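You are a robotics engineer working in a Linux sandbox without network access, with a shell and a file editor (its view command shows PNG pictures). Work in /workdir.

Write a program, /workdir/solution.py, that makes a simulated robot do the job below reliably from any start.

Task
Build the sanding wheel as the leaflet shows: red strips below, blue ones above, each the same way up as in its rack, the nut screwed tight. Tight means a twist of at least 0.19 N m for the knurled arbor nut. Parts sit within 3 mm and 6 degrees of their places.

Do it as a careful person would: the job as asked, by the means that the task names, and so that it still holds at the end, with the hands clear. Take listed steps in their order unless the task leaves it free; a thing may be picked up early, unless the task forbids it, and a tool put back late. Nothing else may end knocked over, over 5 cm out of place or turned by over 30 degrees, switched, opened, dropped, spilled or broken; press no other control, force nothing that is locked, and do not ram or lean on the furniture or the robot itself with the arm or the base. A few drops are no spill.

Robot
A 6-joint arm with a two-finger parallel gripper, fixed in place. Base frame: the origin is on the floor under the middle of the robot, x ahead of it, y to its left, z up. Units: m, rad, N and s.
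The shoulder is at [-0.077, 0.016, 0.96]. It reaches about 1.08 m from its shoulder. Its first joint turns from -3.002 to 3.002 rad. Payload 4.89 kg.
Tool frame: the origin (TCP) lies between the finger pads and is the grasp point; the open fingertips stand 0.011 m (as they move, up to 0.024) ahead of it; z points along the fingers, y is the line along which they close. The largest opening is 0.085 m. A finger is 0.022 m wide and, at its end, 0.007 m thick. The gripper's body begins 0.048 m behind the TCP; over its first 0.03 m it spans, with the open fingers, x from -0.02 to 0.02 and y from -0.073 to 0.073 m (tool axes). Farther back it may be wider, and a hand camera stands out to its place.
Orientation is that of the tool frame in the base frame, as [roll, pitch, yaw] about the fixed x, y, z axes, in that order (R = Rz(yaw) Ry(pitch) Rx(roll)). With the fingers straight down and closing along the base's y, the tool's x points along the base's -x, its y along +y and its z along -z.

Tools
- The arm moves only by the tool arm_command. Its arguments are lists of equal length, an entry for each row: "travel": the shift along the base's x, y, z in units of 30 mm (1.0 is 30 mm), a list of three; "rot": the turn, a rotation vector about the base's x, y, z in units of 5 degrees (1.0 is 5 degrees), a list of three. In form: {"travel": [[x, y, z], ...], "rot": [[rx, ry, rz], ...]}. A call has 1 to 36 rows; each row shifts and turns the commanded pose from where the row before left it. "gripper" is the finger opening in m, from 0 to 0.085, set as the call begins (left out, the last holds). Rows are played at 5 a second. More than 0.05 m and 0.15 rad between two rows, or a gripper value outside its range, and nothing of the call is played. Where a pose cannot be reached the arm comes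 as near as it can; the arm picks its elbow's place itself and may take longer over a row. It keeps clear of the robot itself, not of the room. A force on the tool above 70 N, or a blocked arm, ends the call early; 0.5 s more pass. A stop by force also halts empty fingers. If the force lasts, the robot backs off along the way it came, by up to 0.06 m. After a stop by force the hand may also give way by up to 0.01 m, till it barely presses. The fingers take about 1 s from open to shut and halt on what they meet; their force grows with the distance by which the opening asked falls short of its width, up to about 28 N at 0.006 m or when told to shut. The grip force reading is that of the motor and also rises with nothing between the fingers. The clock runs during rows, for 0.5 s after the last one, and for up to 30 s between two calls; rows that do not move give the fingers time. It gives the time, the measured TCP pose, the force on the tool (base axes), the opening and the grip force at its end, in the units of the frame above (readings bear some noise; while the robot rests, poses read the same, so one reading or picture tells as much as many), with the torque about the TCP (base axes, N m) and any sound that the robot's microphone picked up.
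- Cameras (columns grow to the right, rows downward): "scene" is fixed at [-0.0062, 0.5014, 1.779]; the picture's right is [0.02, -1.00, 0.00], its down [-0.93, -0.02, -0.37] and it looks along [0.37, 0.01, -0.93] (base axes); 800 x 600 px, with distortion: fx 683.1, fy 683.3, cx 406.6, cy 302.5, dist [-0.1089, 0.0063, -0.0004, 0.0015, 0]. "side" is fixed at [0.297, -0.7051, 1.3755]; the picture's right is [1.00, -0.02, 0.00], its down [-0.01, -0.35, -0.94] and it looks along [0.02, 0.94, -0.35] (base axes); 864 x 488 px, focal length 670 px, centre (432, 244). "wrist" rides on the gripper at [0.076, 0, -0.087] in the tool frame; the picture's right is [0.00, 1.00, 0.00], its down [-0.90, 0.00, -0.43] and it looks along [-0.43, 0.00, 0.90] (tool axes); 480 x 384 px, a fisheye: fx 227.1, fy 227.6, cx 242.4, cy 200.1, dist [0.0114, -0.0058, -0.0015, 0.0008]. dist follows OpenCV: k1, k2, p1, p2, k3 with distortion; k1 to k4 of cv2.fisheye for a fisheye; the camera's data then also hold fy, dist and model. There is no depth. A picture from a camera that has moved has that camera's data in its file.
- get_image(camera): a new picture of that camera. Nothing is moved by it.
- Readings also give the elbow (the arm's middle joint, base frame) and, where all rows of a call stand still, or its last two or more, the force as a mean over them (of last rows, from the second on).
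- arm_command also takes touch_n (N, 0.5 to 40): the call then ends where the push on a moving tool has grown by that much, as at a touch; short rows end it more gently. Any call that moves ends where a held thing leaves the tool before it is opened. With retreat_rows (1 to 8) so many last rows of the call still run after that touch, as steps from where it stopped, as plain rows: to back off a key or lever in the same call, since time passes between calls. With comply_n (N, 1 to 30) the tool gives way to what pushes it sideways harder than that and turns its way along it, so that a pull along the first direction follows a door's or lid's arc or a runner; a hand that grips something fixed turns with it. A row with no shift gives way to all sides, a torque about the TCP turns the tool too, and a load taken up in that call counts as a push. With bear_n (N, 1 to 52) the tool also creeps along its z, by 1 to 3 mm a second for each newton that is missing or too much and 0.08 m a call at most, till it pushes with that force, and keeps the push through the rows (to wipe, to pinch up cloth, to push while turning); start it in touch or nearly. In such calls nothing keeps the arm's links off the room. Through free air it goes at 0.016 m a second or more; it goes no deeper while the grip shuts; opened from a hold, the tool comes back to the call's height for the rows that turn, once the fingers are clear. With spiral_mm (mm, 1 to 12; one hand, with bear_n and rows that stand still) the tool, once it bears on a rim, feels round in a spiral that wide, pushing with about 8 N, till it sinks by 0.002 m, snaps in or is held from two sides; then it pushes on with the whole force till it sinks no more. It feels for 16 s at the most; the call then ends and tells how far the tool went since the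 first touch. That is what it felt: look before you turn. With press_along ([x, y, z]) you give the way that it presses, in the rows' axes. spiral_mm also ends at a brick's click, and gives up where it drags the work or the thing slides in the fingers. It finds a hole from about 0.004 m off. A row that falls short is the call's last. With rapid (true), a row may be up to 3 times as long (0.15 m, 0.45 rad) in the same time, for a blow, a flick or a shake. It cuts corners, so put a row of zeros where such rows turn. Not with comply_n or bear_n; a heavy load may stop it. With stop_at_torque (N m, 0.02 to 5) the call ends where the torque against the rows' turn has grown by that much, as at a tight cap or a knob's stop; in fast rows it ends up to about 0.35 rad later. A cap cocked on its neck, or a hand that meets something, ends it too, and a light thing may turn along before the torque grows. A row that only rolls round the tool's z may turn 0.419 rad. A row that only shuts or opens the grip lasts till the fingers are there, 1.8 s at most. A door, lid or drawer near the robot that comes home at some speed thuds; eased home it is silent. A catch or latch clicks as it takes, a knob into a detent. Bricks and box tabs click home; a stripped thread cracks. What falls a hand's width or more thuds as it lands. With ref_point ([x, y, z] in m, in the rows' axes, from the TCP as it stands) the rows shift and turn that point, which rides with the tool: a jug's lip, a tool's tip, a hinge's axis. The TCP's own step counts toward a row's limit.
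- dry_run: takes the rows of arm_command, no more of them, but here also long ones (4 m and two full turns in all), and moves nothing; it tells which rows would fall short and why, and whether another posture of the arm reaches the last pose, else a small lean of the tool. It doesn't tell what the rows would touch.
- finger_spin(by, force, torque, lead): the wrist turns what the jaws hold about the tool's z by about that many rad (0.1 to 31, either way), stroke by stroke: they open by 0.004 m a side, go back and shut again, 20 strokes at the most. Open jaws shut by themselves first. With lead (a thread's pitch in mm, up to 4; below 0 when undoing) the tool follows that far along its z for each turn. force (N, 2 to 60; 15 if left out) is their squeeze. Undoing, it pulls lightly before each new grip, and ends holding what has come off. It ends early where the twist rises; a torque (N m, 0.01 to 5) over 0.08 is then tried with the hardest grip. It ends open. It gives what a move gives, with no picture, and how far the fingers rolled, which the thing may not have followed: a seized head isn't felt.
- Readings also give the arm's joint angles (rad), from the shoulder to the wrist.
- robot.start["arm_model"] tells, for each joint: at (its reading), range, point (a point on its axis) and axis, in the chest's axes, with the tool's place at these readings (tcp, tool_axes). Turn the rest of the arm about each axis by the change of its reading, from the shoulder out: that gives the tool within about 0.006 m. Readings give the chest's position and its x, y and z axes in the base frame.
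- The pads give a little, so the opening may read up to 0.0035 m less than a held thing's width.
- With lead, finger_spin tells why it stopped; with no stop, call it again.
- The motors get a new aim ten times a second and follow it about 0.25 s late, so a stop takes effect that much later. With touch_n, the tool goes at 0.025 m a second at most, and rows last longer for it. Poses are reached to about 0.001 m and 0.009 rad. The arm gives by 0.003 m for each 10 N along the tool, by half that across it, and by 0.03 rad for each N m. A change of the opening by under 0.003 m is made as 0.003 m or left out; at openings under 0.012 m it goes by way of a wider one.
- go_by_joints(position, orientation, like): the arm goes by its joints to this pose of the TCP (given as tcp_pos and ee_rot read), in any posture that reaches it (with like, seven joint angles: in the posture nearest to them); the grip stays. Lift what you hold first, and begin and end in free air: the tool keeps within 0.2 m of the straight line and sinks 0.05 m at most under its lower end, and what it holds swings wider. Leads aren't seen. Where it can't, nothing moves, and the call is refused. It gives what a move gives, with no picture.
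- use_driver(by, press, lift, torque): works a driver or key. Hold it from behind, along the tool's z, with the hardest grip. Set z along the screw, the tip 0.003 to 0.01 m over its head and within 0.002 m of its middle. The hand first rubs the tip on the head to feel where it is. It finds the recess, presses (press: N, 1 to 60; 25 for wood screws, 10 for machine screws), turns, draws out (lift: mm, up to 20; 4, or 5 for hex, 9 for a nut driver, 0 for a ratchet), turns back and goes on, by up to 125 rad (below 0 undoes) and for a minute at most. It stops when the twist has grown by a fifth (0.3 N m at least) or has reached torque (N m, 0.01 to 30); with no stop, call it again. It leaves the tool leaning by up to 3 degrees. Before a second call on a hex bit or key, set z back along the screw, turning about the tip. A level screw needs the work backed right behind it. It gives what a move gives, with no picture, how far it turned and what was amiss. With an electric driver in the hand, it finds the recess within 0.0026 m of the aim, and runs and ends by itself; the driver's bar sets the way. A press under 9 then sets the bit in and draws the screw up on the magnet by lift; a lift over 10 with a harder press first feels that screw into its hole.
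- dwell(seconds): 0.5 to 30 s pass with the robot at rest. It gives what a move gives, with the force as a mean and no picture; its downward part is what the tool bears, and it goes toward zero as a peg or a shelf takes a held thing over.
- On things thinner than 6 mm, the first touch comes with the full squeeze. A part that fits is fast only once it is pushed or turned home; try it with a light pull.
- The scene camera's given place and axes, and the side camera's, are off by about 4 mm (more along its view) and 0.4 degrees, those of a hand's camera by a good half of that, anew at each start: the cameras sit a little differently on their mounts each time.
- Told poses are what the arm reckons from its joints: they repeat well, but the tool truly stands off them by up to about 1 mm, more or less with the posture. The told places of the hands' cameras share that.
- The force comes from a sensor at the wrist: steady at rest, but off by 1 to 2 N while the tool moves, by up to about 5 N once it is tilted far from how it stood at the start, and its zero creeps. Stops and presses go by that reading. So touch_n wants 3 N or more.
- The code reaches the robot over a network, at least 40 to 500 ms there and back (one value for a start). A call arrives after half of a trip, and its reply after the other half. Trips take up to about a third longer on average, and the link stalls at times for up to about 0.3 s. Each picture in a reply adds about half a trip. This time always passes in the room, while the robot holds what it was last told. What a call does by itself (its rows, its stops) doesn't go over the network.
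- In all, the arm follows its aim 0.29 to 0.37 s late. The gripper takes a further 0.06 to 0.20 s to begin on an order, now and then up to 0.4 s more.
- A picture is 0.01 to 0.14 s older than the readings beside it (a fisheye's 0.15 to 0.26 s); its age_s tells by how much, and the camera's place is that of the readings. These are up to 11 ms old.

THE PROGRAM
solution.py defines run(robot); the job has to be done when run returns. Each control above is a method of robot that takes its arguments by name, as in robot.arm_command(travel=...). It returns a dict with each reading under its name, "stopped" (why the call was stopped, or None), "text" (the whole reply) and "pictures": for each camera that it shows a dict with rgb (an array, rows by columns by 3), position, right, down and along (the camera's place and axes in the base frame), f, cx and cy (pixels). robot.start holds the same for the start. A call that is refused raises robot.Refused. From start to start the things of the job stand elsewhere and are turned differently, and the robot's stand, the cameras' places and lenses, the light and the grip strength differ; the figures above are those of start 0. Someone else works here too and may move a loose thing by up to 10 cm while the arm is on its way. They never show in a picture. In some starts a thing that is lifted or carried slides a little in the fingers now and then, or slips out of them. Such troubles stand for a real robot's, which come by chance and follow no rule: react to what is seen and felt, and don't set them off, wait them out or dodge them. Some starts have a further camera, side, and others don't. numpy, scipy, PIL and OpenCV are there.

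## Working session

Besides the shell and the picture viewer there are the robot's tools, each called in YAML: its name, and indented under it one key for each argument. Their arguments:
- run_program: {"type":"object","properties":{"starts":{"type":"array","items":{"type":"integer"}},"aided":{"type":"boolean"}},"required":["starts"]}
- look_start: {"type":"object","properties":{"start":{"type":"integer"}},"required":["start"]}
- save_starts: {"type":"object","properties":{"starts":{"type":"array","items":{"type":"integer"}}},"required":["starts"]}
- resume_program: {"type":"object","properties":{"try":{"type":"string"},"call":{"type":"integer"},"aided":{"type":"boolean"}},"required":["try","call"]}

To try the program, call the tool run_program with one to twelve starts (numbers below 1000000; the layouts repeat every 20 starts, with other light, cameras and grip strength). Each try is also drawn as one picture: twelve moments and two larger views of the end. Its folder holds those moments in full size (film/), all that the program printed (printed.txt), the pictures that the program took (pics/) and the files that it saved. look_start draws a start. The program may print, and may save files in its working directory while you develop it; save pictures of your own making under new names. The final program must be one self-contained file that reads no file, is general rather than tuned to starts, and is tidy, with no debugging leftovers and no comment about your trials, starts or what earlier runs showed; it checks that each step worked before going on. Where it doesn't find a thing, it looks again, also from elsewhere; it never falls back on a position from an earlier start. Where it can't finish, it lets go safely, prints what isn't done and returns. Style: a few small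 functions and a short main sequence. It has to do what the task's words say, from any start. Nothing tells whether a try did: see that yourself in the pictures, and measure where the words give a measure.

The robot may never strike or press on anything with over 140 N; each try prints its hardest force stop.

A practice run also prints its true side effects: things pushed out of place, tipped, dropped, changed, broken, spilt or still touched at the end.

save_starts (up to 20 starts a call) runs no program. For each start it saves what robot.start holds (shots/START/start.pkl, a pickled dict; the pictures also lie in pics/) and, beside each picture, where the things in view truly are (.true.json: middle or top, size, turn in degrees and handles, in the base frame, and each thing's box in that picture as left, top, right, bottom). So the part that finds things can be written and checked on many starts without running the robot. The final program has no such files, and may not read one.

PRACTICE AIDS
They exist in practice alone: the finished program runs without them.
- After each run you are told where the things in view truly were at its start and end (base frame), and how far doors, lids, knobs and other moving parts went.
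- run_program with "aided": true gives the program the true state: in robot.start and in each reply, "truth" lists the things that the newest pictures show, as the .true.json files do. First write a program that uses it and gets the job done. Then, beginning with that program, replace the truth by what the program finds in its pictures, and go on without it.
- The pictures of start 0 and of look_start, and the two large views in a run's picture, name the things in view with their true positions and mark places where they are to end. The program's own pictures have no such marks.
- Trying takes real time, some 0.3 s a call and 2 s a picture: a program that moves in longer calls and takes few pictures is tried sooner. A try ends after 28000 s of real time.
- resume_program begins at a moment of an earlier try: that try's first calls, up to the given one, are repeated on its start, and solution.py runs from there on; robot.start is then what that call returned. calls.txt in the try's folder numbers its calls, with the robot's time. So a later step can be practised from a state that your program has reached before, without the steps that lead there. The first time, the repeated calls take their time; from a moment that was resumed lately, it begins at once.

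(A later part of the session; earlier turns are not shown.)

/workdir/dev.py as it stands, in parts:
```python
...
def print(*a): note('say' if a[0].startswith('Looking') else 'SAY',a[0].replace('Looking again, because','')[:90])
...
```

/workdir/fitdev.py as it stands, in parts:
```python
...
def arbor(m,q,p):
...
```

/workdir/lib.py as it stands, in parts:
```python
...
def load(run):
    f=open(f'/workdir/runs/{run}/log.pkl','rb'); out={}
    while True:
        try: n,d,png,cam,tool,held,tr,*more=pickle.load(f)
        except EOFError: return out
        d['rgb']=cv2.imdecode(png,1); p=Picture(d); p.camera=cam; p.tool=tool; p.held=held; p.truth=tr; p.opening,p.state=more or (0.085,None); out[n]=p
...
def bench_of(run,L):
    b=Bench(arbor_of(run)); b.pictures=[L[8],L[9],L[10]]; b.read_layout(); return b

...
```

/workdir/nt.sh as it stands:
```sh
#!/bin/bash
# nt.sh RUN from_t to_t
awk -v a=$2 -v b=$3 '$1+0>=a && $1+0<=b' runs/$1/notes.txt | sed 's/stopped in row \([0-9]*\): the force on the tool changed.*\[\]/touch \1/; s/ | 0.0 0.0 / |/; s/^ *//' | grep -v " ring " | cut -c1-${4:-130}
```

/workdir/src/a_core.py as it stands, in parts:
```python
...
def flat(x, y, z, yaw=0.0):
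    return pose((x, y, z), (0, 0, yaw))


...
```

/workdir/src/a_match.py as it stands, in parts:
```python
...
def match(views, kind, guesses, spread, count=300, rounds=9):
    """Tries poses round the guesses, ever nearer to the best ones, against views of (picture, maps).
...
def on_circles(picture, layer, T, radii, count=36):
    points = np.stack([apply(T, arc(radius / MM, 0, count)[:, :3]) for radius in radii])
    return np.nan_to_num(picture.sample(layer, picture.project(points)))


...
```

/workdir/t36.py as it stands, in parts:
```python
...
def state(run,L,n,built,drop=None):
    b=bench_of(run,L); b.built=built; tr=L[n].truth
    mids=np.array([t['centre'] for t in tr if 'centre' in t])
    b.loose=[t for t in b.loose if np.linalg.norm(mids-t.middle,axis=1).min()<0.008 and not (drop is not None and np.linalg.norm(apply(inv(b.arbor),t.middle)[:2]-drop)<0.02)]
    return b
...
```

```bash
cd /workdir; cat src/e_bench.py; cat dev.py; cat lib.py
```

```text
# ---------------------------------------------------------------- the work place

def wheel_places(arbor, racks):
    """Where the parts go, in the leaflet's order; the slots farthest from a rack are filled first."""
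    places, z = [], COLLAR - TABLE
    for kind in ("disc", "hub", "red", "disc", "hub", "blue", "disc", "nut"):
        if kind in RADIUS:
            z += HEIGHT[kind]
            places.append(Thing(kind, arbor @ flat(0, 0, z)))
        else:
            slots = [arbor @ flat(0, 0, z - HEIGHT["hub"] + HEIGHT[kind], k * np.pi / 3) @ flat(SLOT, 0, 0) for k in range(6)]
            places += [Thing(kind, T) for T in sorted(slots, key=lambda T: -apart(T, racks[kind][2]))]
    return places


class Bench:
    """What is known of the work place: what stands fast, what lies loose and what is on the wheel."""

    def __init__(self, arbor):
        self.arbor, self.places, self.built, self.loose = arbor, [], 0, []
        self.pictures, self.table, self.beyond = [], None, []
        self.doubt = None  # where a thing could not be taken
        self.fixed = [block(arbor, -0.032, 0.032, -0.032, 0.032, TABLE + 0.042),
                      block(arbor, -0.054, 0.054, -0.012, 0.012, TABLE + 0.012),
                      post(arbor, 0.023, COLLAR), post(arbor, 0.0093, HEX_TOP + 0.004), post(arbor, 0.006, STUD_TOP)]

    def solids(self, without=None, built=None):
        things = self.places[:self.built if built is None else built] + self.loose
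        return self.fixed + self.beyond + [solid_of(thing) for thing in things if thing is not without]

    def over_support(self, points):
        """How far each point is from the nearest thing on which a part can lie."""
        return gap(points, [TABLE_TOP] + self.fixed + [solid_of(t) for t in self.places[:self.built] + self.loose])

    def missing(self, kind):
        return sum(place.kind == kind for place in self.places[self.built:]) - sum(t.kind == kind for t in self.loose)

    def read_layout(self):
        """Takes the racks, the leaflet and the tray from the pictures; tells whether they were found."""
        racks = {colour: find_rack(self.pictures, self.arbor, colour) for colour in STRIP_LENGTH}
        leaflet = next((T for T in (find_leaflet(p, self.arbor) for p in self.pictures) if T is not None), None)
        if leaflet is None or not all(racks.values()):
            return False
        self.places = wheel_places(self.arbor, racks)
        for colour, strips in racks.items():
            self.loose += [Thing(colour, T) for T in strips]
            middle = strips[2] @ flat(STRIP_LENGTH[colour] / 2, RACK_PITCH / 2, 0)
            self.fixed.append(block(middle, -0.036, 0.036, -0.116, 0.116, TABLE + 0.015))
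        half, top = LEAFLET_WIDTH / 2 + 0.003, TABLE + LEAFLET_LENGTH * np.sin(LEAFLET_SLOPE)
        face = np.array([0, -np.sin(LEAFLET_SLOPE), np.cos(LEAFLET_SLOPE), -0.003]) @ inv(leaflet)
        back = (inv(self.arbor) @ leaflet)[1, 3] + 0.2
        self.beyond = [np.vstack([block(leaflet, -half, half, -0.003, 1, top), face]), block(self.arbor, -2, 2, back, 1, 2)]
        self.beyond += [block(self.arbor, *area, TABLE + 0.03) for area in find_tray(self.pictures[0], self.arbor)]
        self.beyond += [block(self.arbor, x0, x1, -TABLE_FRONT, 1, TABLE + height) for x0, x1, height in OTHER_JOBS]
        self.table = self.table_colour(self.pictures[0])
        return True

    def table_colour(self, picture):
        return np.median(on_circles(picture, "rgb", self.arbor @ flat(0, -0.1, 0), [0.04, 0.06, 0.08]), axis=(0, 1))

    def in_sight(self, eye, point):
        solids = self.fixed + self.beyond + [solid_of(place, True) for place in self.places[:self.built]]
        return first_hit(eye, (point - eye)[None], solids)[0] > 1

    def find_fitted(self, pictures, place):
        """The pose of a part that is at this place of the wheel, right down or higher up, or None."""
        kind, views = place.kind, [self.view(picture, place.kind) for picture in pictures]
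        guesses = [raised(place.pose, z) for z in np.arange(0, STUD_TOP + HEIGHT[kind] - place.pose[2, 3], 0.005)]
        if kind in RADIUS:
            guesses = [T @ flat(0, 0, 0, yaw * DEG) for T in guesses for yaw in range(0, 60 if kind == "hub" else 1, 20)]
            T, seen = best_of(pictures, OUTLINE[kind], guesses, (1, 1, 4, 0, 0, 8 * (kind == "hub")))
            likeness = match(views, kind, [T], np.zeros(6), rounds=1)[1]
            seen = (seen + 0.2 * max(likeness, 0)) * (likeness > -0.15)
            note("on arbor", kind, seen, likeness, inv(place.pose) @ T)  #dbg
        else:
            T, seen, _ = match(views, kind, guesses[:7], (1, 1, 2, 0, 0, 2))
            note("in slot", seen, inv(place.pose) @ T)  #dbg
        return T if seen > 0.5 and T[2, 3] > place.pose[2, 3] - 0.008 and apart(T, place.pose) < 0.005 else None

    def is_gone(self, place):
        """Whether the pictures show that a strip is no longer in its slot."""
        views = [self.view(picture, place.kind, without=place) for picture in self.pictures]
        note("still in", match(views, place.kind, [place.pose], (1, 1, 1, 0, 0, 2), rounds=3)[1])  #dbg
        return match(views, place.kind, [place.pose], (1, 1, 1, 0, 0, 2), rounds=3)[1] < -0.45

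    def recount(self):
        """Makes the slots of the topmost hub that have lost their strips the next to be filled."""
        strips = itertools.takewhile(lambda place: place.kind not in RADIUS, self.places[:self.built][::-1])
        for place in list(filter(self.is_gone, strips)):
            self.places.remove(place)
            self.built -= 1
            self.places.insert(self.built, place)

    def read_rings(self):
        """Lists anew the discs, hubs and the nut that lie flat, each from the picture that shows it best."""
        self.loose, found = [thing for thing in self.loose if thing.kind not in RADIUS and thing.upright], []
        for picture in self.pictures:
            x = np.clip(apply(inv(self.arbor), picture.camera[:3, 3])[0], -0.2, 0.2)
            found += [(score, thing) for score, thing in find_rings(picture, self.arbor @ flat(x, 0, 0), 0.2, 0.3)
                      if self.in_sight(picture.camera[:3, 3], at_height(thing.pose, TABLE + 0.005)[:3, 3])]
        if self.doubt is not None and any(apart(thing.pose, self.doubt) < 0.008 for _, thing in found):
            found = [(score, thing) for score, thing in found if apart(thing.pose, self.doubt) > 0.05]
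        for score, thing in sorted(found, key=lambda entry: -entry[0]):
            if self.missing(thing.kind) and all(apart(thing.pose, ring.pose) > RADIUS[thing.kind] + RADIUS[ring.kind] - 0.008
                                                for ring in self.loose if ring.kind in RADIUS):
                self.loose.append(thing)
                note("ring", thing.kind, score, inv(self.arbor) @ thing.pose)  #dbg

    def view(self, picture, kind, without=None):
        """A picture with its evidence for such a part and how far the sight is free; not at all where the like of it is."""
        eye, rays = picture.camera[:3, 3], picture.rays()
        things = [thing for thing in self.places[:-1][:self.built] + self.loose if thing is not without]
        alike = [thing for thing in things if thing.kind == kind or {thing.kind, kind} == {"hub", "nut"}]
        free = first_hit(eye, rays, [TABLE_TOP] + self.fixed + [solid_of(t, True) for t in things if t not in alike])
        free *= free < first_hit(eye, rays, self.beyond + [solid_of(thing, True) for thing in alike])
        free *= apply(inv(self.arbor), eye + free[..., None] * rays)[..., 1] > -TABLE_FRONT
        hand = hand_points(round(picture.opening, 3))
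        for side in (-1, 1):
            pixels = picture.project(apply(picture.tool, hand[(side * hand[:, 1] > 0) & (hand[:, 2] > -0.045)]))
            cv2.fillConvexPoly(free, cv2.convexHull(np.int32(pixels[pixels[:, 0] > -999] / 2)), 0)
        free = ndimage.minimum_filter(free.repeat(2, 0).repeat(2, 1), 3)
        return picture, np.dstack([evidence(picture, kind, self.table), free])

    def clues(self, kind):
        """Points, on or near something that bears, where the pictures agree on what looks like such a part."""
        grid = np.mgrid[OTHER_JOBS[0][1]:OTHER_JOBS[1][0]:0.006, -TABLE_FRONT:0.3:0.006, 0.005:0.2:0.01].reshape(3, -1).T
        points = apply(self.arbor, grid)
        points, votes, voters = points[self.over_support(points) < 0.028], 0, 1
        for picture, maps in (self.view(picture, kind) for picture in self.pictures):
            blobs = ndimage.gaussian_filter(np.maximum(maps[..., 1], 0) * (maps[..., 2] > 0), RADIUS.get(kind, 0.012) / 0.004)
            blob, free = (ndimage.map_coordinates(m, picture.project(points).T[::-1], order=1) for m in (blobs, maps[..., 2]))
            seen = np.linalg.norm(points - picture.camera[:3, 3], axis=1) < free + 0.004
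            votes, voters = votes + blob * seen, voters + seen
        votes = votes / voters
        for _ in range(4):
            best = np.argmax(votes)
            note("clue", kind, votes[best], apply(inv(self.arbor), points[best]) / MM)  #dbg
            if votes[best] > 0.06:
                yield points[best]
            votes = votes * (np.linalg.norm(points - points[best], axis=1) > 0.045)

    def is_bare(self, T):
        """Whether the table round T looked bare, and of one colour with the rest, in the nearest picture."""
        picture = min(self.pictures, key=lambda picture: apart(picture.camera, T))
        ratios = on_circles(picture, "rgb", T, np.arange(0.005, 0.052, 0.005)) / self.table_colour(picture)
        ratios = ndimage.uniform_filter(ratios, (2, 3, 1))
        return np.abs(ratios - 1).max() < 0.3 and np.ptp(ratios, axis=2).max() < 0.12

    def spare_spots(self, near):
        """Free spots on the table, away from the wheel; the roomiest and nearest first."""
        solids, found = self.solids(built=len(self.places)), []
        for x, y in itertools.product(np.arange(-0.3, 0.31, 0.02), np.arange(-0.17, 0.07, 0.02)):
            T = self.arbor @ flat(x, y, 0, np.pi / 2)
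            room = gap(T[None, :3, 3], solids)[0]
            if room > 0.04 and np.hypot(x, y) > 0.14 and np.hypot(*T[:2, 3]) > 0.43:
                found.append((min(room, 0.065) - 0.05 * apart(T, near), T))
        return (T for _, T in sorted(found, key=lambda entry: -entry[0]) if self.is_bare(T))


# ---- dev
import pickle, os, builtins, warnings; warnings.simplefilter("ignore")
_B=[]
_init=Bench.__init__
def _binit(self,*a): _init(self,*a); _B.append(self)
Bench.__init__=_binit
_F=open('notes.txt','w'); _N=[0,0.0]; _P=open('log.pkl','wb')
def _fmt(v):
    if isinstance(v,np.ndarray) and v.shape==(4,4):
        return '[%.1f %.1f %.1f | %.1f %.1f %.1f]'%(*(v[:3,3]/MM),*Rotation.from_matrix(v[:3,:3]).as_euler('xyz',degrees=True))
    if isinstance(v,np.ndarray): return str(np.round(v,2).tolist())
    if isinstance(v,(float,np.floating)): return '%.3f'%v
    return str(v)
def note(*a):
    s='%5.0f p%d '%(_N[1],_N[0])+' '.join(map(_fmt,a)); _F.write(s+'\n'); _F.flush()
    if a[0].isupper() and a[0]!='STEP': builtins.print(s)
def print(*a): note('say' if a[0].startswith('Looking') else 'SAY',a[0].replace('Looking again, because','')[:90])
def keep(arm,picture,reply):
    _N[0]+=1; pickle.dump((_N[0],{k:v for k,v in picture.data.items() if k!='rgb'},cv2.imencode('.png',picture.data['rgb'])[1],picture.camera,picture.tool,arm.held and (arm.held.kind,arm.held.pose),reply.get('truth'),arm.width,_B and (_B[0].built,[(t.kind,t.pose) for t in _B[0].loose])),_P); _P.flush()
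def trace(arm):
    r=arm.reply; _N[1]=r['t']
    extra=[k[:40]+':'+str(r[k])[:100] for k in r if k not in KNOWN and not k.startswith('stopped')]
    if r['stopped'] or extra: note('  reply',(r['stopped'] or '')[:90],extra,'F',r['ft_force'],'w',r['width'])
KNOWN={'stopped', 'text', 't', 'tcp_pos', 'ee_rot', 'ft_force', 'mean force', 'moment', 'width', 'finger_force', 'joint angles', 'elbow', "joints allow a turn about the tool's z of", 'chest position', 'chest axes', 'truth', 'pictures'}
import glob,pickle,warnings; warnings.simplefilter("ignore")
exec(''.join(open(f).read() for f in sorted(glob.glob('/workdir/src/[a-z]_*.py'))))
def _fmt(v):
    if isinstance(v,np.ndarray) and v.shape==(4,4):
        return '[%.1f %.1f %.1f | %.1f %.1f %.1f]'%(*(v[:3,3]/MM),*Rotation.from_matrix(v[:3,:3]).as_euler('xyz',degrees=True))
    if isinstance(v,np.ndarray): return str(np.round(v,2).tolist())
    if isinstance(v,(float,np.floating)): return '%.3f'%v
    return str(v)
def note(*a): print(*map(_fmt,a))
def load(run):
    f=open(f'/workdir/runs/{run}/log.pkl','rb'); out={}
    while True:
        try: n,d,png,cam,tool,held,tr,*more=pickle.load(f)
        except EOFError: return out
        d['rgb']=cv2.imdecode(png,1); p=Picture(d); p.camera=cam; p.tool=tool; p.held=held; p.truth=tr; p.opening,p.state=more or (0.085,None); out[n]=p
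import time
def arbor_of(run):
    l=[l for l in open(f'/workdir/runs/{run}/notes.txt') if l.split()[2]=='arbor'][0].replace('[',' ').replace(']',' ').replace('|',' ').split()
    return flat(float(l[4])*MM,float(l[5])*MM,TABLE,float(l[9])*DEG)
def bench_of(run,L):
    b=Bench(arbor_of(run)); b.pictures=[L[8],L[9],L[10]]; b.read_layout(); return b

def set_state(b,p):
    b.built=p.state[0]; b.loose=[Thing(*t) for t in p.state[1]]; return b
```

```bash
cd /workdir; cat src/f_moves.py
```

```text
# ---------------------------------------------------------------- looking round

FIRST_VIEWS = [(0, 0.05, 0.36), (-0.2, 0.05, 0.36), (0.2, 0.05, 0.36)]  # in the arbor's frame
MORE_VIEWS = [(0.27, 0.12, 0.36), (0.08, 0.14, 0.36), (-0.1, 0.14, 0.36), (-0.3, 0.12, 0.36)]


def travel(arm, bench, target, **options):
    """Goes to the target on a clear way; tells whether there was one."""
    hand = hand_points(round(max(arm.width, options.get("gripper", 0)), 3))
    if arm.held:
        hand = np.vstack([hand, points_of(arm.held)])
    for first, rest in routes(arm.tool, target, hand, bench.solids(), (bench.arbor @ flat(0, -0.05, 0))[:3, 3]):
        if arm.reaches(first + rest):
            if not (arm.play(rows_along(first), rest=0) and arm.play(rows_along(rest), **options)):
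                raise Trouble("the arm was stopped on its way")
            return True
    note("no way", inv(bench.arbor) @ target)  #dbg
    return False


def overview(frame, x=0.0, y=0.05, z=0.36):
    return frame @ downward((x, y, z), -np.pi / 2)


def locate_arbor(arm):
    """Finds the arbor with the scene camera, or else with the wrist camera from several places."""
    scene = Picture(arm.robot.start["pictures"]["scene"])
    eye, sight = scene.camera[:3, 3], scene.camera[:3, 2]
    aim = eye + sight * (TABLE - eye[2]) / sight[2]
    frame = flat(*aim, np.arctan2(aim[1], aim[0]) - np.pi / 2)
    guess = find_arbor(scene, frame)
    frame = frame if guess is None else guess
    for x, y in ((0, 0.05), (0.15, 0), (-0.15, 0)):
        arm.play(rows_along(sweep(arm.tool, overview(frame, x, y))), gripper=0.085)
        arbor = find_arbor(arm.look(), frame)
        if arbor is not None:
            return arbor
    raise Trouble("the arbor was not found")


def measure_arbor(arm, arbor):
    """Views from all round give both the arbor's exact place and how the wrist camera sits on its mount."""
    pictures = []
    for heading, height in ((-90, 0.29), (30, 0.205), (-30, 0.205), (-90, 0.205), (-150, 0.205), (-210, 0.205)):
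        if not arm.play(rows_along(sweep(arm.tool, arbor @ downward((0, 0, height), heading * DEG)))):
            raise Trouble("the arm could not go round the arbor")
        pictures.append(arm.look())
    arm.rise(0.1)
    arbor, seen, arm.correction = fit(pictures, arbor_outline, arbor, (5, 5, 0, 0, 0, 3), (8, 5, 3, 2, 1.5, 1.5),
                                      (2, 2, 4, 0.3, 0.3, 0.3))
    note("arbor", seen, arbor, arm.correction)  #dbg
    if seen < 0.6:
        raise Trouble("the arbor could not be measured")
    return arbor


def look_from(arm, bench, spots):
    """Pictures from the spots; those that are out of reach are drawn toward the robot."""
    return [arm.look() for x, y, z in spots if any(
        travel(arm, bench, overview(bench.arbor, x, y - back, z), gripper=0.085) for back in (0, 0.04, 0.08, 0.14))]


def examine(arm, bench, kind, point):
    """Looks at a point from near by and from several sides, and lists the part if it lies there or sits on the wheel."""
    (x, y, z), spots = apply(inv(bench.arbor), point), []
    for dx, dy in ((-0.095, 0.05), (0, -0.03), (0.095, 0.05), (0, 0.1)):
        spots += [spot for spot in ((x + dx, y + dy, z + rise) for rise in (0.09, 0.13, 0.17, 0.21))
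                  if rating(overview(bench.arbor, *spot), hand_points(0.085), bench.solids()) > 0.009][:1]
    pictures, place = look_from(arm, bench, spots), bench.places[bench.built]
    if not pictures:
        return
    T = bench.find_fitted(pictures, place) if place.kind == kind and np.hypot(x, y) < 0.07 else None
    thing = how_it_lies([bench.view(p, kind) for p in pictures], kind, point) if T is None else Thing(kind, T)
    if T is not None and T[2, 3] < place.pose[2, 3] + SEATED[kind]:
        bench.built += 1
    elif thing and bench.over_support(np.vstack([points_of(thing), thing.middle])).min() < 0.012:
        bench.loose.append(thing)


def survey(arm, bench):
    """Looks the bench over from three places; for what is missing then, from four more and from near by."""
    bench.pictures = []
    for spots in (FIRST_VIEWS, MORE_VIEWS):
        bench.pictures += look_from(arm, bench, spots)
        if bench.pictures and (bench.places or bench.read_layout()):
            bench.read_rings()
            bench.recount()
            if not any(map(bench.missing, HEIGHT)):
                return
    if not (bench.places and bench.pictures):
        raise Trouble("the racks or the leaflet were not found")
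    for kind in filter(bench.missing, HEIGHT):
        for point in [*bench.clues(kind), bench.places[bench.built].middle]:
            if bench.missing(kind):
                examine(arm, bench, kind, point)


# ---------------------------------------------------------------- taking and putting down

def take(arm, bench, thing, ways):
    """Grips a loose thing in one of the given ways; tells whether it could be reached."""
    kind = thing.kind
    for grasp in ways[:48:3]:
        if travel(arm, bench, raised(grasp, 0.04), gripper=span(kind, inv(grasp) @ thing.pose) + SLACK):
            break
    else:
        return False
    note("take", kind, inv(bench.arbor) @ thing.pose, inv(bench.arbor) @ grasp, rating(grasp, hand_round(kind, inv(grasp) @ thing.pose), bench.solids(thing)))  #dbg
    picture = arm.look()
    bench.loose.remove(thing)
    bench.doubt = thing.pose
    found = refit(bench.view(picture, kind), thing)
    if found is None:
        raise Trouble(f"the {kind} part is not where it was")
    grasp = (pose(found[:3, 3] - thing.pose[:3, 3]) if kind in RADIUS else found @ inv(thing.pose)) @ grasp
    arm.go(raised(grasp, 0.04))
    if not arm.go(grasp, step=0.005, touch_n=8):
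        raise Trouble(f"the fingers met something beside the {kind} part")
    arm.grip(0)
    arm.held = Thing(kind, inv(grasp) @ found)
    if abs(arm.width - span(kind, arm.held.pose) + 0.001) > 0.004:
        let_go(arm)
        raise Trouble(f"the fingers did not shut on the {kind} part")
    bench.doubt = None
    return True


def lift(arm, bench):
    """Lifts the held thing a little and, if it is under the wheel, draws it out."""
    arm.rise(0.02, step=0.01)
    thing, wheel = Thing(arm.held.kind, arm.carried), [solid_of(place) for place in bench.places[:bench.built]]
    way = unit(np.arctan2(*(thing.middle - bench.arbor[:3, 3])[1::-1]))
    if wheel and thing.middle[2] < COLLAR and gap(points_of(thing), wheel).min() < 0.005:
        out = next(d for d in itertools.count(0, 0.005) if gap(points_of(thing) + d * way, wheel).min() > 0.005)
        note("draw out", out)  #dbg
        arm.rise(np.clip(COLLAR - points_of(thing)[:, 2].max(), 0, 0.025), step=0.01)
        arm.move(np.r_[out * way, 0, 0, 0], step=0.01)


def see_grip(arm, picture, sliding):
    """Sees how the thing lies between the fingers: across them, or how far down it has slid since."""
    kind, T = arm.held.kind, picture.tool @ arm.held.pose
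    spread = ((0.2, 0.2, 3) if sliding else (1.5, 1.5, 0.3)) + (0, 0, 4 * (kind == "hub"))
    if sliding:
        T, seen = best_of([picture], OUTLINE[kind], [raised(T, -z * MM) for z in (0, 4, 8, 12)], spread)
    else:
        T, seen, _ = fit([picture], OUTLINE[kind], T, spread, (9, 4, 2.5, 1.5))
    if kind not in RADIUS:
        T, seen, _ = fit([picture], strip_outline(kind, "linear"), T, spread, (1.5, 1.5))
    note("held", kind, seen, inv(arm.held.pose) @ inv(picture.tool) @ T)  #dbg
    if seen > 0.4:
        arm.held.pose = inv(picture.tool) @ T


def by_room(arm, place, count, solids):
    """The place in each of count turns, with the room that the hand has there; the roomiest first."""
    middle, hand = (place @ middle_of(arm.held.kind))[:3, 3], hand_round(arm.held.kind, arm.held.pose)
    turned = [flat(*middle, 2 * np.pi * k / count) @ pose(-middle) @ place for k in range(count)]
    return sorted(((rating(T @ inv(arm.held.pose), hand, solids), T) for T in turned), key=lambda entry: -entry[0])


def lower(arm, target, force, step=0.005):
    """Lowers the held thing toward its target till it bears; tells how far above the target it ends."""
    arm.rise(target[2, 3] - arm.carried[2, 3] - 0.003, step=step, touch_n=force)
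    note("lower", arm.held.kind, inv(target) @ arm.carried)  #dbg
    return arm.carried[2, 3] - target[2, 3]


def let_go(arm, rise=0.03):
    arm.held = None
    arm.grip(min(arm.width + SLACK, 0.085))
    arm.rise(rise, step=0.015)


def put_aside(arm, bench):
    """Puts the held thing on a free spot of the table, as nearly upright as the hand allows."""
    kind, solids = arm.held.kind, bench.solids(built=len(bench.places))
    for rest in ways_down(kind, arm.held.pose) or rests(kind)[:1]:
        for spot in itertools.islice(bench.spare_spots(arm.tool), 20):
            for T in [T for room, T in by_room(arm, spot @ rest, 24, solids)[:9:2] if room > 0]:
                place = settled(kind, T)
                takeable = not place.upright or grasps(place, solids, [TILT[kind]])
                if takeable and travel(arm, bench, raised(T, 0.02) @ inv(arm.held.pose)):
                    note("put", kind, inv(bench.arbor) @ T)  #dbg
                    lower(arm, T, 5, step=0.004)
                    let_go(arm)
                    bench.loose.append(place)
                    return
    raise Trouble("there is no free spot on the table")


def move_aside(arm, bench, thing):
    """Moves a thing to a free spot; tells whether it could be reached."""
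    solids = bench.solids(thing)
    if not take(arm, bench, thing, thing.upright and grasps(thing, solids, PAD_PLACE) or rough_grasps(thing, solids)):
        return False
    lift(arm, bench)
    put_aside(arm, bench)
    return True


def fetch(arm, bench, kind):
    """Takes the part of this kind that is nearest to the arbor, having moved what has fallen or would be shut in."""
    unmoved = list(bench.loose)
    for _ in range(10):
        things = sorted(bench.loose, key=lambda thing: (not thing.upright, apart(thing.pose, bench.arbor)))
        wanted = next((thing for thing in things if thing.kind == kind), None)
        if wanted is None:
            raise Trouble(f"no {kind} part was found")
        wheel = bench.fixed + bench.beyond + [solid_of(place) for place in bench.places[:bench.built + 1]]
        shut_in = [thing for thing in things if thing is not wanted and apart(thing.pose, bench.arbor) < 0.16
                   and thing.upright and not grasps(thing, wheel, [0, TILT[thing.kind]])]
        if any(move_aside(arm, bench, thing) for thing in [t for t in things if not t.upright] + shut_in):
            continue
        if wanted.upright and take(arm, bench, wanted, grasps(wanted, bench.solids(wanted), [TILT[kind]])):
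            see_grip(arm, arm.look(), sliding=False)
            return lift(arm, bench)
        near = [thing for thing in things if thing in unmoved and apart(thing.pose, wanted.pose) < 0.11]
        if not any(move_aside(arm, bench, thing) for thing in sorted(near, key=lambda t: apart(t.pose, wanted.pose))):
            break
    bench.doubt = wanted.pose
    raise Trouble(f"the {kind} part cannot be reached")


# ---------------------------------------------------------------- building

def slide_on(arm, bench, place):
    """Puts a disc, a hub or the nut onto the arbor, feeling round for the way down if it bears too soon."""
    kind, hover = place.kind, STUD_TOP + 0.004 + HEIGHT[place.kind] - place.pose[2, 3]
    turns = by_room(arm, place.pose, 6 if kind == "hub" else 24, bench.solids())
    note("rooms", [round(1e3 * room) for room, _ in turns])  #dbg
    for target in [T for k, (room, T) in enumerate(turns) if k < 4 or room > 0]:
        if travel(arm, bench, raised(target, hover + 0.008) @ inv(arm.held.pose)):
            break
    else:
        raise Trouble(f"there is no way to the {kind} part's place")
    see_grip(arm, arm.look(), sliding=True)
    arm.go(raised(target, hover) @ inv(arm.held.pose))
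    if lower(arm, target, 8, step=0.003 if kind == "nut" else 0.005) > SEATED[kind]:
        arm.play([], bear_n=8, spiral_mm=2, press_along=[0, 0, -1])
        note("spiral", inv(target) @ arm.carried)  #dbg
    if arm.carried[2, 3] > hover + target[2, 3] - 0.012:
        raise Trouble(f"the {kind} part did not go over the stud")
    let_go(arm)
    T = bench.find_fitted([arm.look()], place)
    if T is None or T[2, 3] > place.pose[2, 3] + SEATED[kind]:
        raise Trouble(f"the {kind} part did not go down")


def see_hub(picture, hub):
    T, seen, _ = fit([picture], hub_outline, hub.pose, (1, 1, 0, 0, 0, 4))
    note("hub", seen, inv(hub.pose) @ T)  #dbg
    return T if seen > 0.35 else hub.pose


def enter_slot(arm, bench, hub, place):
    """Lowers the strip into its slot, feeling round if it lands on the rim; tells whether it went right down."""
    hover = HEIGHT["hub"] + 0.003
    if not travel(arm, bench, place.pose @ flat(0.045, 0, hover + 0.005) @ inv(arm.held.pose)):
        raise Trouble("there is no way to the slot")
    picture = arm.look()
    see_grip(arm, picture, sliding=True)
    target = see_hub(picture, hub) @ inv(hub.pose) @ place.pose
    arm.go(raised(target, hover) @ pose(arm.bias) @ inv(arm.held.pose))
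    note("aim", inv(target) @ arm.carried)  #dbg
    if not arm.rise(-0.008, step=0.0015, touch_n=6) or lower(arm, target, 8) > SEATED[place.kind]:
        arm.play([], bear_n=7, spiral_mm=2.5)
        note("spiral", inv(target) @ arm.carried)  #dbg
    x, y, z = (inv(target) @ arm.carried)[:3, 3]
    if z > SEATED[place.kind] or np.hypot(x, y) > 0.005:
        arm.rise(hover + 0.002 - z, step=0.005)
        return False
    arm.bias += 0.3 * ((x, y, 0) - arm.bias)
    arm.rise(0.001)
    return True


def insert(arm, bench, place):
    """Puts a strip into its slot and turns the hub by it to the middle of its play."""
    hub = next(thing for thing in bench.places[bench.built::-1] if thing.kind == "hub")
    if not any(enter_slot(arm, bench, hub, place) for _ in range(2)):
        raise Trouble(f"a {place.kind} strip did not go into its slot")
    for _ in range(3):
        angle = yaw_of(inv(hub.pose) @ see_hub(arm.look(), hub))
        if abs(angle) < 1.8 * DEG:
            break
        arm.go(hub.pose @ flat(0, 0, 0, -0.8 * angle) @ inv(hub.pose) @ arm.tool)
    let_go(arm, 0.04)
    arm.move(np.r_[0.045 * place.pose[:3, 0], 0, 0, 0])
    if bench.find_fitted([arm.look()], place) is None:
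        raise Trouble(f"a {place.kind} strip is not in its slot")


def tighten(arm, bench):
    """Spins the nut down till the twist rises; it then has to sit on the top disc."""
    place, tight = bench.places[-1], False
    ways = grasps(place, bench.solids(place), [0])
    if not any(travel(arm, bench, raised(T, 0.035), gripper=2 * RADIUS["nut"] + SLACK) for T in ways[:12:3]):
        raise Trouble("there is no way to the nut")
    for _ in range(8):
        nut = bench.find_fitted([arm.look()], place)
        if nut is None:
            bench.built -= 1
            raise Trouble("the nut is not on the stud")
        if tight:
            break
        arm.go(grasp_pose(Thing("nut", at_height(place.pose, max(nut[2, 3], place.pose[2, 3]))), yaw_of(arm.tool), 0),
               step=0.005, touch_n=8)
        arm.reply = arm.robot.finger_spin(by=31, lead=PITCH, torque=TIGHT)
        note("spin", arm.reply["stopped"], arm.reply["fingers rolled"], inv(place.pose) @ arm.tool)  #dbg
        tight = "torque asked for" in str(arm.reply["stopped"])
        let_go(arm, 0.02)
    if not tight or nut[2, 3] > place.pose[2, 3] + 0.003:
        raise Trouble("the nut does not come tight on the top disc")


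def free_hand(arm, bench):
    """Lifts the hand clear and puts what it holds on a free spot."""
    arm.rise(0.04 * (arm.tool[2, 3] < STUD_TOP + 0.05), step=0.01)
    if arm.held:
        put_aside(arm, bench)


def build(arm, bench):
    """Fits the parts in their order; after a mishap it puts down what it holds and looks the bench over again."""
    mishaps = collections.Counter()
    while True:
        try:
            free_hand(arm, bench)
            survey(arm, bench)
            bench.doubt = None
            for place in bench.places[bench.built:]:
                note("STEP", bench.built, place.kind)  #dbg
                fetch(arm, bench, place.kind)
                (slide_on if place.kind in RADIUS else insert)(arm, bench, place)
                bench.built += 1
            return tighten(arm, bench)
        except (Trouble, arm.robot.Refused) as trouble:
            print(f"Looking again, because {trouble}.")
            mishaps[bench.built] += 1
            if mishaps[bench.built] > 7:
                raise


def inspect(arm, bench):
    bench.pictures = look_from(arm, bench, FIRST_VIEWS[::-1])
    if bench.pictures and any(bench.is_gone(place) for place in bench.places if place.kind not in RADIUS):
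        raise Trouble("a strip has come out of the wheel")


def stand_clear(arm, bench):
    """Puts down what is still held, if need be right under the hand, and lifts the hand away."""
    with contextlib.suppress(Trouble, arm.robot.Refused):
        free_hand(arm, bench)
    with contextlib.suppress(Trouble, arm.robot.Refused):
        if arm.held:
            lower(arm, at_height(arm.carried, TABLE), 5)
            let_go(arm)
        travel(arm, bench, overview(bench.arbor), gripper=0.085)


def run(robot):
    arm, bench = Arm(robot), None
    try:
        bench = Bench(measure_arbor(arm, locate_arbor(arm)))
        build(arm, bench)
        inspect(arm, bench)
        print("The wheel is built and the nut is tight.")
    except (Trouble, robot.Refused) as trouble:
        left = ", ".join(place.kind for place in bench.places[bench.built:]) if bench and bench.places else "all"
        print(f"The wheel is not finished, because {trouble}. Parts not yet put on: {left or 'none'}.")
    if bench:
        stand_clear(arm, bench)
```

```bash
cd /workdir; ./nt.sh 030_start40 0 300 160 | head -120; cat runs/030_start40/printed.txt
```

```text
26 p7 arbor 0.876 [446.0 501.1 740.0 |-45.1] [0.2 -0.0 0.3 | 0.2 0.0 0.0]
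58 p13 no way [-300.0 120.0 360.0 | 180.0 0.0 -90.0]
63 p14 STEP 0 disc
72 p14 take disc [-14.8 -91.2 8.0 |-0.0] [-11.2 -94.5 23.6 | 180.0 -35.0 137.1] 0.010
72 p15 refit disc 0.789 [-1.5 0.5 0.0 |-0.0]
78 p16 held disc 0.800 [-1.2 -0.0 -0.6 |0.0]
80 p16 rooms [3, 3, 3, 3, 3, 3, 3, 3, 3, 3, 3, 3, 3, 3, 3, 3, 3, 3, 3, 3, 2, 2, -1000, -1000]
88 p17 held disc 0.478 [0.2 -0.0 -0.4 | -0.0 0.0 0.0]
96 p17 lower disc [0.3 -0.4 -0.9 | -0.0 -0.1 -0.0]
100 p18 on arbor disc 0.000 -0.677 [-0.0 -0.3 0.9 |-0.0]
100 p18 say  the disc part did not go down.
128 p24 no way [-300.0 120.0 360.0 | 180.0 0.0 -90.0]
133 p25 clue disc 0.000 [-440.0, -200.0, 5.0]
133 p25 clue disc 0.000 [-440.0, -200.0, 5.0]
133 p25 clue disc 0.000 [-440.0, -200.0, 5.0]
133 p25 clue disc 0.000 [-440.0, -200.0, 5.0]
152 p29 on arbor disc 0.000 -0.694 [-0.1 0.3 -0.9 |-0.0]
152 p29 fits [449.6 500.4 768.0 | -90.9 -31.9 -128.1] [-7, -7, -3, -7, -7, -4]
152 p29 lies disc -0.506 [449.6 500.4 768.0 | -90.9 -31.9 -128.1]
152 p29 STEP 0 disc
159 p29 take disc [-110.0 -69.2 8.0 |-0.0] [-110.7 -64.2 23.6 | 180.0 -35.0 -82.9] 0.012
159 p30 refit disc 0.767 [-1.2 -0.0 0.0 |-0.0]
165 p31 held disc 0.789 [0.7 0.5 -0.3 | -0.0 0.0 0.0]
167 p31 rooms [3, 3, 3, 3, 3, 3, 3, 3, 2, 2, 2, 2, 2, 2, 2, 2, 2, 2, 2, 2, 2, 2, 2, -1000]
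171 p32 held disc 0.556 [-0.1 0.3 -0.6 |-0.0]
179 p32   reply touch 26 F [0.8, -0.2, -0.2] w 0.054
179 p32 lower disc [0.1 -0.1 5.9 | -0.2 0.1 -0.1]
196 p32   reply  ['the tool went since the first touch:[-0.0007, 0.0002, -0.0027]'] F [1.2, -0.1, 7.5] w 0.054
196 p32 spiral [-0.3 -0.6 3.1 | -0.2 -0.0 -1.1]
200 p33 on arbor disc 0.000 -0.684 [-0.4 -0.2 8.1 |-0.0]
200 p33 say  the disc part did not go down.
228 p39 no way [-300.0 120.0 360.0 | 180.0 0.0 -90.0]
233 p40 clue disc 0.000 [-440.0, -200.0, 5.0]
233 p40 clue disc 0.000 [-440.0, -200.0, 5.0]
233 p40 clue disc 0.000 [-440.0, -200.0, 5.0]
233 p40 clue disc 0.000 [-440.0, -200.0, 5.0]
252 p44 on arbor disc 0.000 -0.694 [-0.8 0.2 7.3 |-0.0]
252 p44 fits [447.7 500.7 766.5 | 104.0 -8.4 -172.7] [-7, -7, -4, -7, -7, -4]
252 p44 lies disc -0.500 [447.7 500.7 766.5 | 104.0 -8.4 -172.7]
252 p44 STEP 0 disc
260 p44 take disc [-218.5 -58.3 8.0 |-0.0] [-219.5 -53.4 23.6 | 180.0 -35.0 -78.9] 0.012
260 p45 refit disc 0.333 [-0.5 -0.3 0.0 |-0.0]
260 p45 say  the disc part is not where it was.
289 p51 no way [-300.0 120.0 360.0 | 180.0 0.0 -90.0]
294 p52 clue disc 0.000 [-440.0, -200.0, 5.0]
294 p52 clue disc 0.000 [-440.0, -200.0, 5.0]
294 p52 clue disc 0.000 [-440.0, -200.0, 5.0]
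294 p52 clue disc 0.000 [-440.0, -200.0, 5.0]
  573 p104 SAY The wheel is not finished, because no disc part was found. Parts not yet put on: disc, hub
```

```bash
cd /workdir; cat vw.py; python3 vw.py 030_start40 8 15 18 27; python3 - <<'E'
exec(open('/workdir/lib.py').read())
L=load('030_start40'); b=bench_of('030_start40',L); print(b.table)
E
```

```text
# usage: vw.py run n[:x0,y0,size] ...
import sys
exec(open('/workdir/lib.py').read())
L=load(sys.argv[1]); ims=[]
for a in sys.argv[2:]:
    n,*box=a.split(':'); p=L[int(n)]; im=p.data['rgb']
    x,y,s=map(int,box[0].split(',')) if box else (0,0,im.shape[1])
    k=600/s; im=cv2.resize(im[y:y+int(s*.8),x:x+s],None,fx=k,fy=k,interpolation=cv2.INTER_CUBIC); o=np.zeros((480,600,3),np.uint8); im=im[:480,:600]; o[:im.shape[0],:im.shape[1]]=im
    if p.held and box and p.data.get('model')=='fisheye':
        T=p.tool@p.held[1]
        for _,e in OUTLINE[p.held[0]](apply(inv(T),p.camera[:3,3])):
            for u in p.project(apply(T,e[:,:3])): cv2.circle(o,tuple(np.int32((u+.5-(x,y))*k)),1,(0,255,0),-1)
    cv2.putText(o,n,(5,20),0,.7,(0,255,0),2); ims.append(o)
c=3 if len(ims)>4 else 2
while len(ims)%c: ims.append(0*ims[0])
cv2.imwrite('/workdir/v/a.png',np.vstack([np.hstack(ims[i:i+c]) for i in range(0,len(ims),c)])[...,::-1])
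[254.12672 252.0228  251.25174]
```

View /workdir/v/a.png

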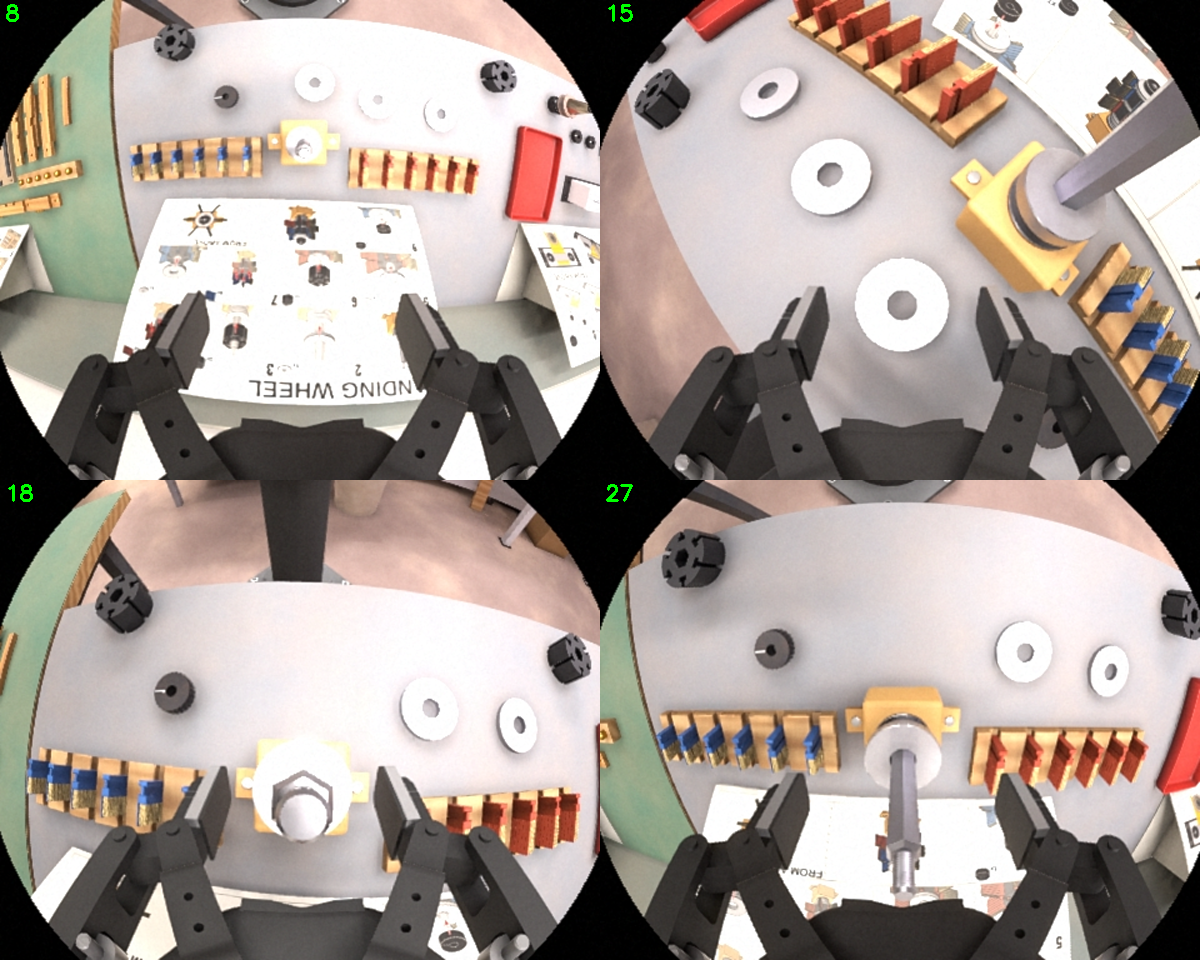

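```bash
cd /workdir; python3 - <<'E'
exec(open('/workdir/lib.py').read())
L=load('030_start40'); b=bench_of('030_start40',L); print(b.table)
for n in (8,9,10,11,12,13,15,18,27):
    p=L[n]
    c=on_circles(p,"rgb",b.arbor@flat(0,-0.1,0),[0.04,0.06,0.08])
    print(n,np.median(c,axis=(0,1)).round(), np.percentile(c[...,1],[10,25,50,75,90]).round(), p.rgb.mean().round())
print(L[8].rgb[60:130:8,230:460:20,1].astype(int))
E
python3 vw.py 030_start40 8 9 10 11
```

```text
[254.12672 252.0228  251.25174]
8 [254. 252. 251.] [226. 234. 252. 255. 255.] 170.0
9 [240. 230. 230.] [212. 219. 230. 238. 243.] 177.0
10 [254. 250. 251.] [242. 248. 250. 253. 254.] 164.0
11 [251. 240. 241.] [232. 237. 240. 244. 253.] 160.0
12 [254. 254. 254.] [  0. 244. 254. 255. 255.] 172.0
13 [240. 231. 231.] [  0. 221. 231. 247. 254.] 174.0
15 [175. 160. 161.] [ 64. 140. 160. 203. 223.] 152.0
18 [253. 246. 244.] [232. 238. 246. 250. 254.] 158.0
27 [226. 213. 212.] [194. 203. 213. 229. 235.] 157.0
[[241 255 250 255 254 255 255 254  57 190 252 222]
 [232 195 243 255 255 255 254 253  52  67 253 251]
 [231 255 244 255 255 255 252 255 216 250 253 168]
 [233 221 249 253 255 255 253 255 245 254 246 116]
 [221 234 249 244 255 254 214 253 253 251 242 155]
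 [255 253 241 255 255 254 254 254 255 244 235 245]
 [255 255 251 251 255 254 242 255 255 221  94 237]
 [255 255 255 230 240 251 253 255 255 205 108 223]
 [210 253 220  69 110 222 235 234 251 180 114 230]]
```

View /workdir/v/a.png

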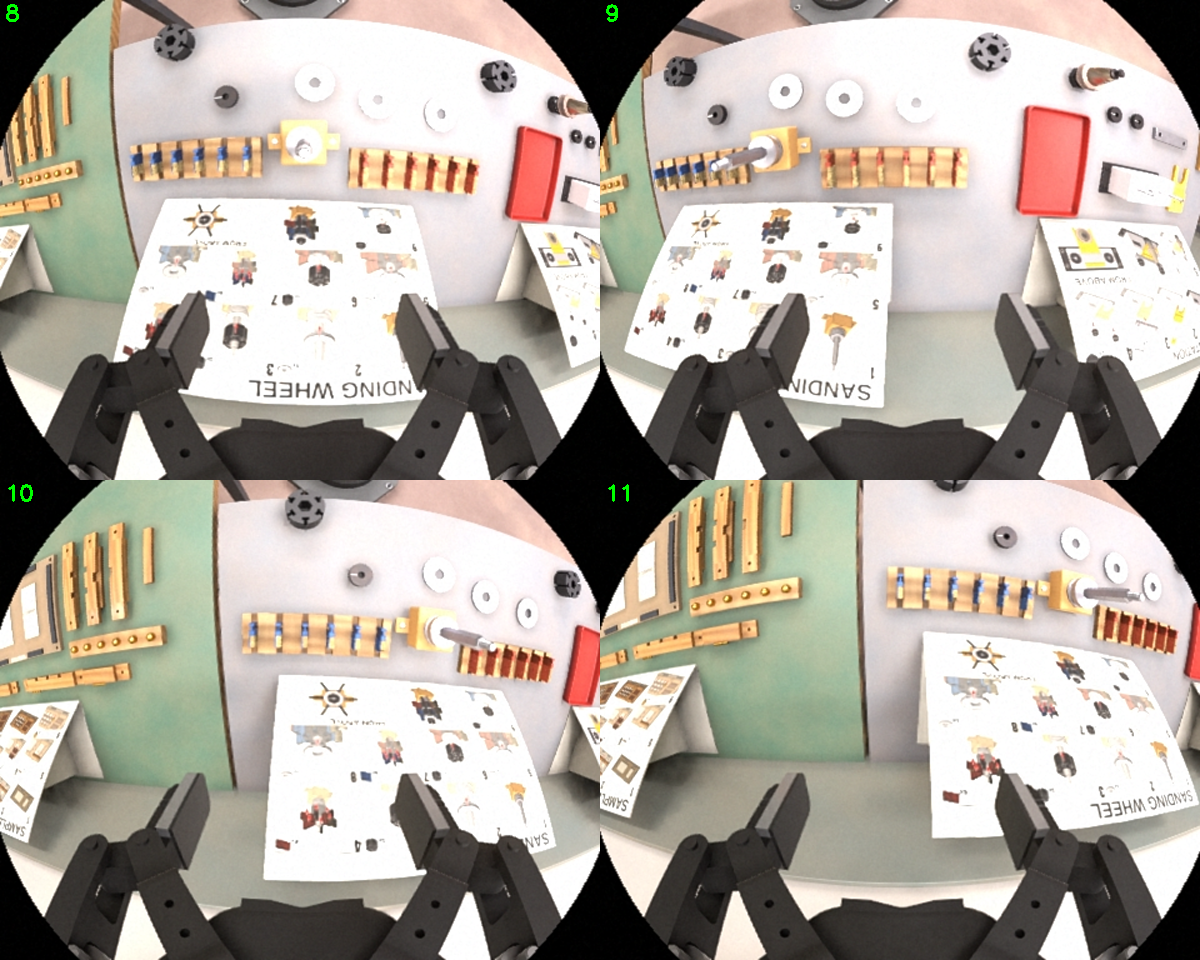

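```bash
cd /workdir; cat > t52.py <<'E'
exec(open('/workdir/lib.py').read())
import re,os
note=lambda *a:None
runs=sorted(os.path.basename(r) for r in glob.glob('runs/0[23]*') if os.path.exists(r+'/log.pkl') and int(os.path.basename(r)[:3])>=24)
for run in runs:
    N=open(f'runs/{run}/notes.txt').read().splitlines()
    try:
        L=load(run); b=bench_of(run,L)
    except Exception as e: continue
    if b.table is None: continue
    out=[]
    for i,l in enumerate(N):
        m=re.match(r' *(\d+) p(\d+) on arbor disc (\S+) (\S+) \[(\S+) (\S+) (\S+)',l)
        if m and ('lower disc' in N[i-1] or 'spiral' in N[i-1]):
            p=L[int(m[2])]
            if not p.state: continue
            pl=b.places[p.state[0]]
            G=np.median(on_circles(p,'rgb',pl.pose,[0.02,0.024])[...,1])
            out.append('%d:%.2f/%.2f z%.0f G%.0f'%(p.state[0],float(m[3]),float(m[4]),float(m[7]),G))
    print(run,b.table[1].round(),' '.join(out))
E
python3 t52.py
```

```text
024_start1 171.0 
024_start10 169.0 
024_start21 178.0 
024_start30 175.0 
025_start11 153.0 
025_start12 190.0 
025_start14 158.0 
025_start15 169.0 
025_start16 168.0 
025_start19 174.0 
025_start20 162.0 
025_start22 167.0 
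025_start23 164.0 
025_start24 166.0 
026_start12 190.0 0:0.68/0.75 z-1 G254 8:0.84/0.24 z-0 G241 16:0.96/0.94 z-0 G254
026_start16 167.0 0:0.73/0.80 z-1 G251 8:0.88/0.96 z-1 G254 16:1.00/0.97 z-1 G242
026_start25 145.0 0:0.70/0.84 z-2 G243
026_start26 153.0 
026_start27 173.0 8:0.90/0.96 z-0 G255 16:0.99/0.92 z-1 G255
026_start28 165.0 0:0.78/0.83 z0 G252 8:0.67/0.59 z0 G253 16:0.98/1.00 z0 G241
026_start29 181.0 0:0.72/0.74 z-1 G235 16:0.97/0.45 z-1 G254
026_start33 159.0 0:0.73/0.59 z-1 G227 8:0.88/0.96 z-0 G244 16:0.98/0.97 z-1 G234
028_start25 144.0 0:0.68/0.86 z-2 G254
028_start26 154.0 0:0.68/0.79 z-1 G249 8:0.86/0.88 z-1 G241 16:1.00/1.00 z-1 G246
028_start28 165.0 0:0.73/0.79 z-0 G241 8:0.76/0.96 z-0 G254 16:0.97/1.00 z-1 G246
028_start31 170.0 0:0.72/0.80 z-0 G255 8:0.86/0.96 z-0 G255 16:1.00/0.99 z-1 G250
028_start32 158.0 0:0.70/0.79 z-1 G244 8:0.89/0.97 z-1 G254 16:0.97/0.98 z-1 G253
028_start34 180.0 0:0.73/0.87 z-2 G254 8:0.90/0.41 z-1 G249 16:1.00/0.57 z-0 G253
028_start37 151.0 0:0.63/0.82 z-1 G211 8:0.86/0.97 z-0 G242 16:1.00/1.00 z-0 G245
028_start38 172.0 0:0.68/0.77 z-1 G244 8:0.76/0.37 z-1 G242 16:0.97/0.32 z-0 G237
029_start36 162.0 0:0.67/0.86 z-1 G252 8:0.89/0.95 z-1 G254
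029_start38 172.0 0:0.66/0.73 z-1 G254
029_start41 157.0 0:0.76/0.84 z-1 G254 8:0.90/0.95 z-0 G254 16:0.98/1.00 z-0 G255
029_start43 159.0 0:0.78/0.83 z-1 G220 8:0.89/0.82 z-1 G239 16:0.99/0.99 z-1 G237
029_start45 156.0 0:0.68/0.85 z-0 G254 8:0.90/0.82 z-1 G239 16:0.99/0.92 z-0 G242
029_start47 160.0 0:0.67/0.83 z-1 G254 8:0.90/0.97 z-0 G255 16:0.98/1.00 z-0 G255
029_start50 166.0 0:0.63/0.85 z-1 G252 8:0.86/0.89 z-1 G240
029_start53 165.0 0:0.73/0.78 z-1 G240 8:0.88/0.43 z0 G249
030_start40 252.0 0:0.00/-0.68 z1 G254 0:0.00/-0.68 z8 G254 0:0.00/-0.68 z16 G255
030_start42 166.0 0:0.84/0.69 z-1 G254 8:0.96/0.47 z-0 G254 16:1.12/0.65 z-1 G254
030_start44 148.0 0:0.82/0.86 z-1 G233 8:1.06/0.90 z-0 G236 16:1.19/0.96 z-1 G233
030_start49 181.0 0:0.81/0.79 z-1 G254 8:1.01/0.96 z-0 G255 16:1.17/1.00 z-1 G255
030_start55 188.0 0:0.89/0.79 z-1 G253 8:0.99/0.63 z-1 G241 16:1.17/0.92 z-1 G250
030_start56 151.0 0:0.80/0.79 z-2 G207 8:1.02/0.97 z-1 G254 16:1.16/0.98 z-1 G247
030_start58 153.0 0:0.89/0.81 z0 G255 8:1.09/0.97 z-1 G252 16:1.18/0.99 z-1 G232
030_start59 160.0 0:0.86/0.84 z-1 G230 8:1.07/0.95 z-0 G221 16:1.20/1.00 z-1 G241
030_start70 164.0 0:0.89/0.78 z-1 G231 8:0.86/0.41 z-0 G229 16:1.10/0.61 z-1 G240
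030_start73 174.0 0:0.93/0.82 z-0 G255 8:1.06/0.97 z-0 G255 16:1.19/0.93 z-0 G254
```

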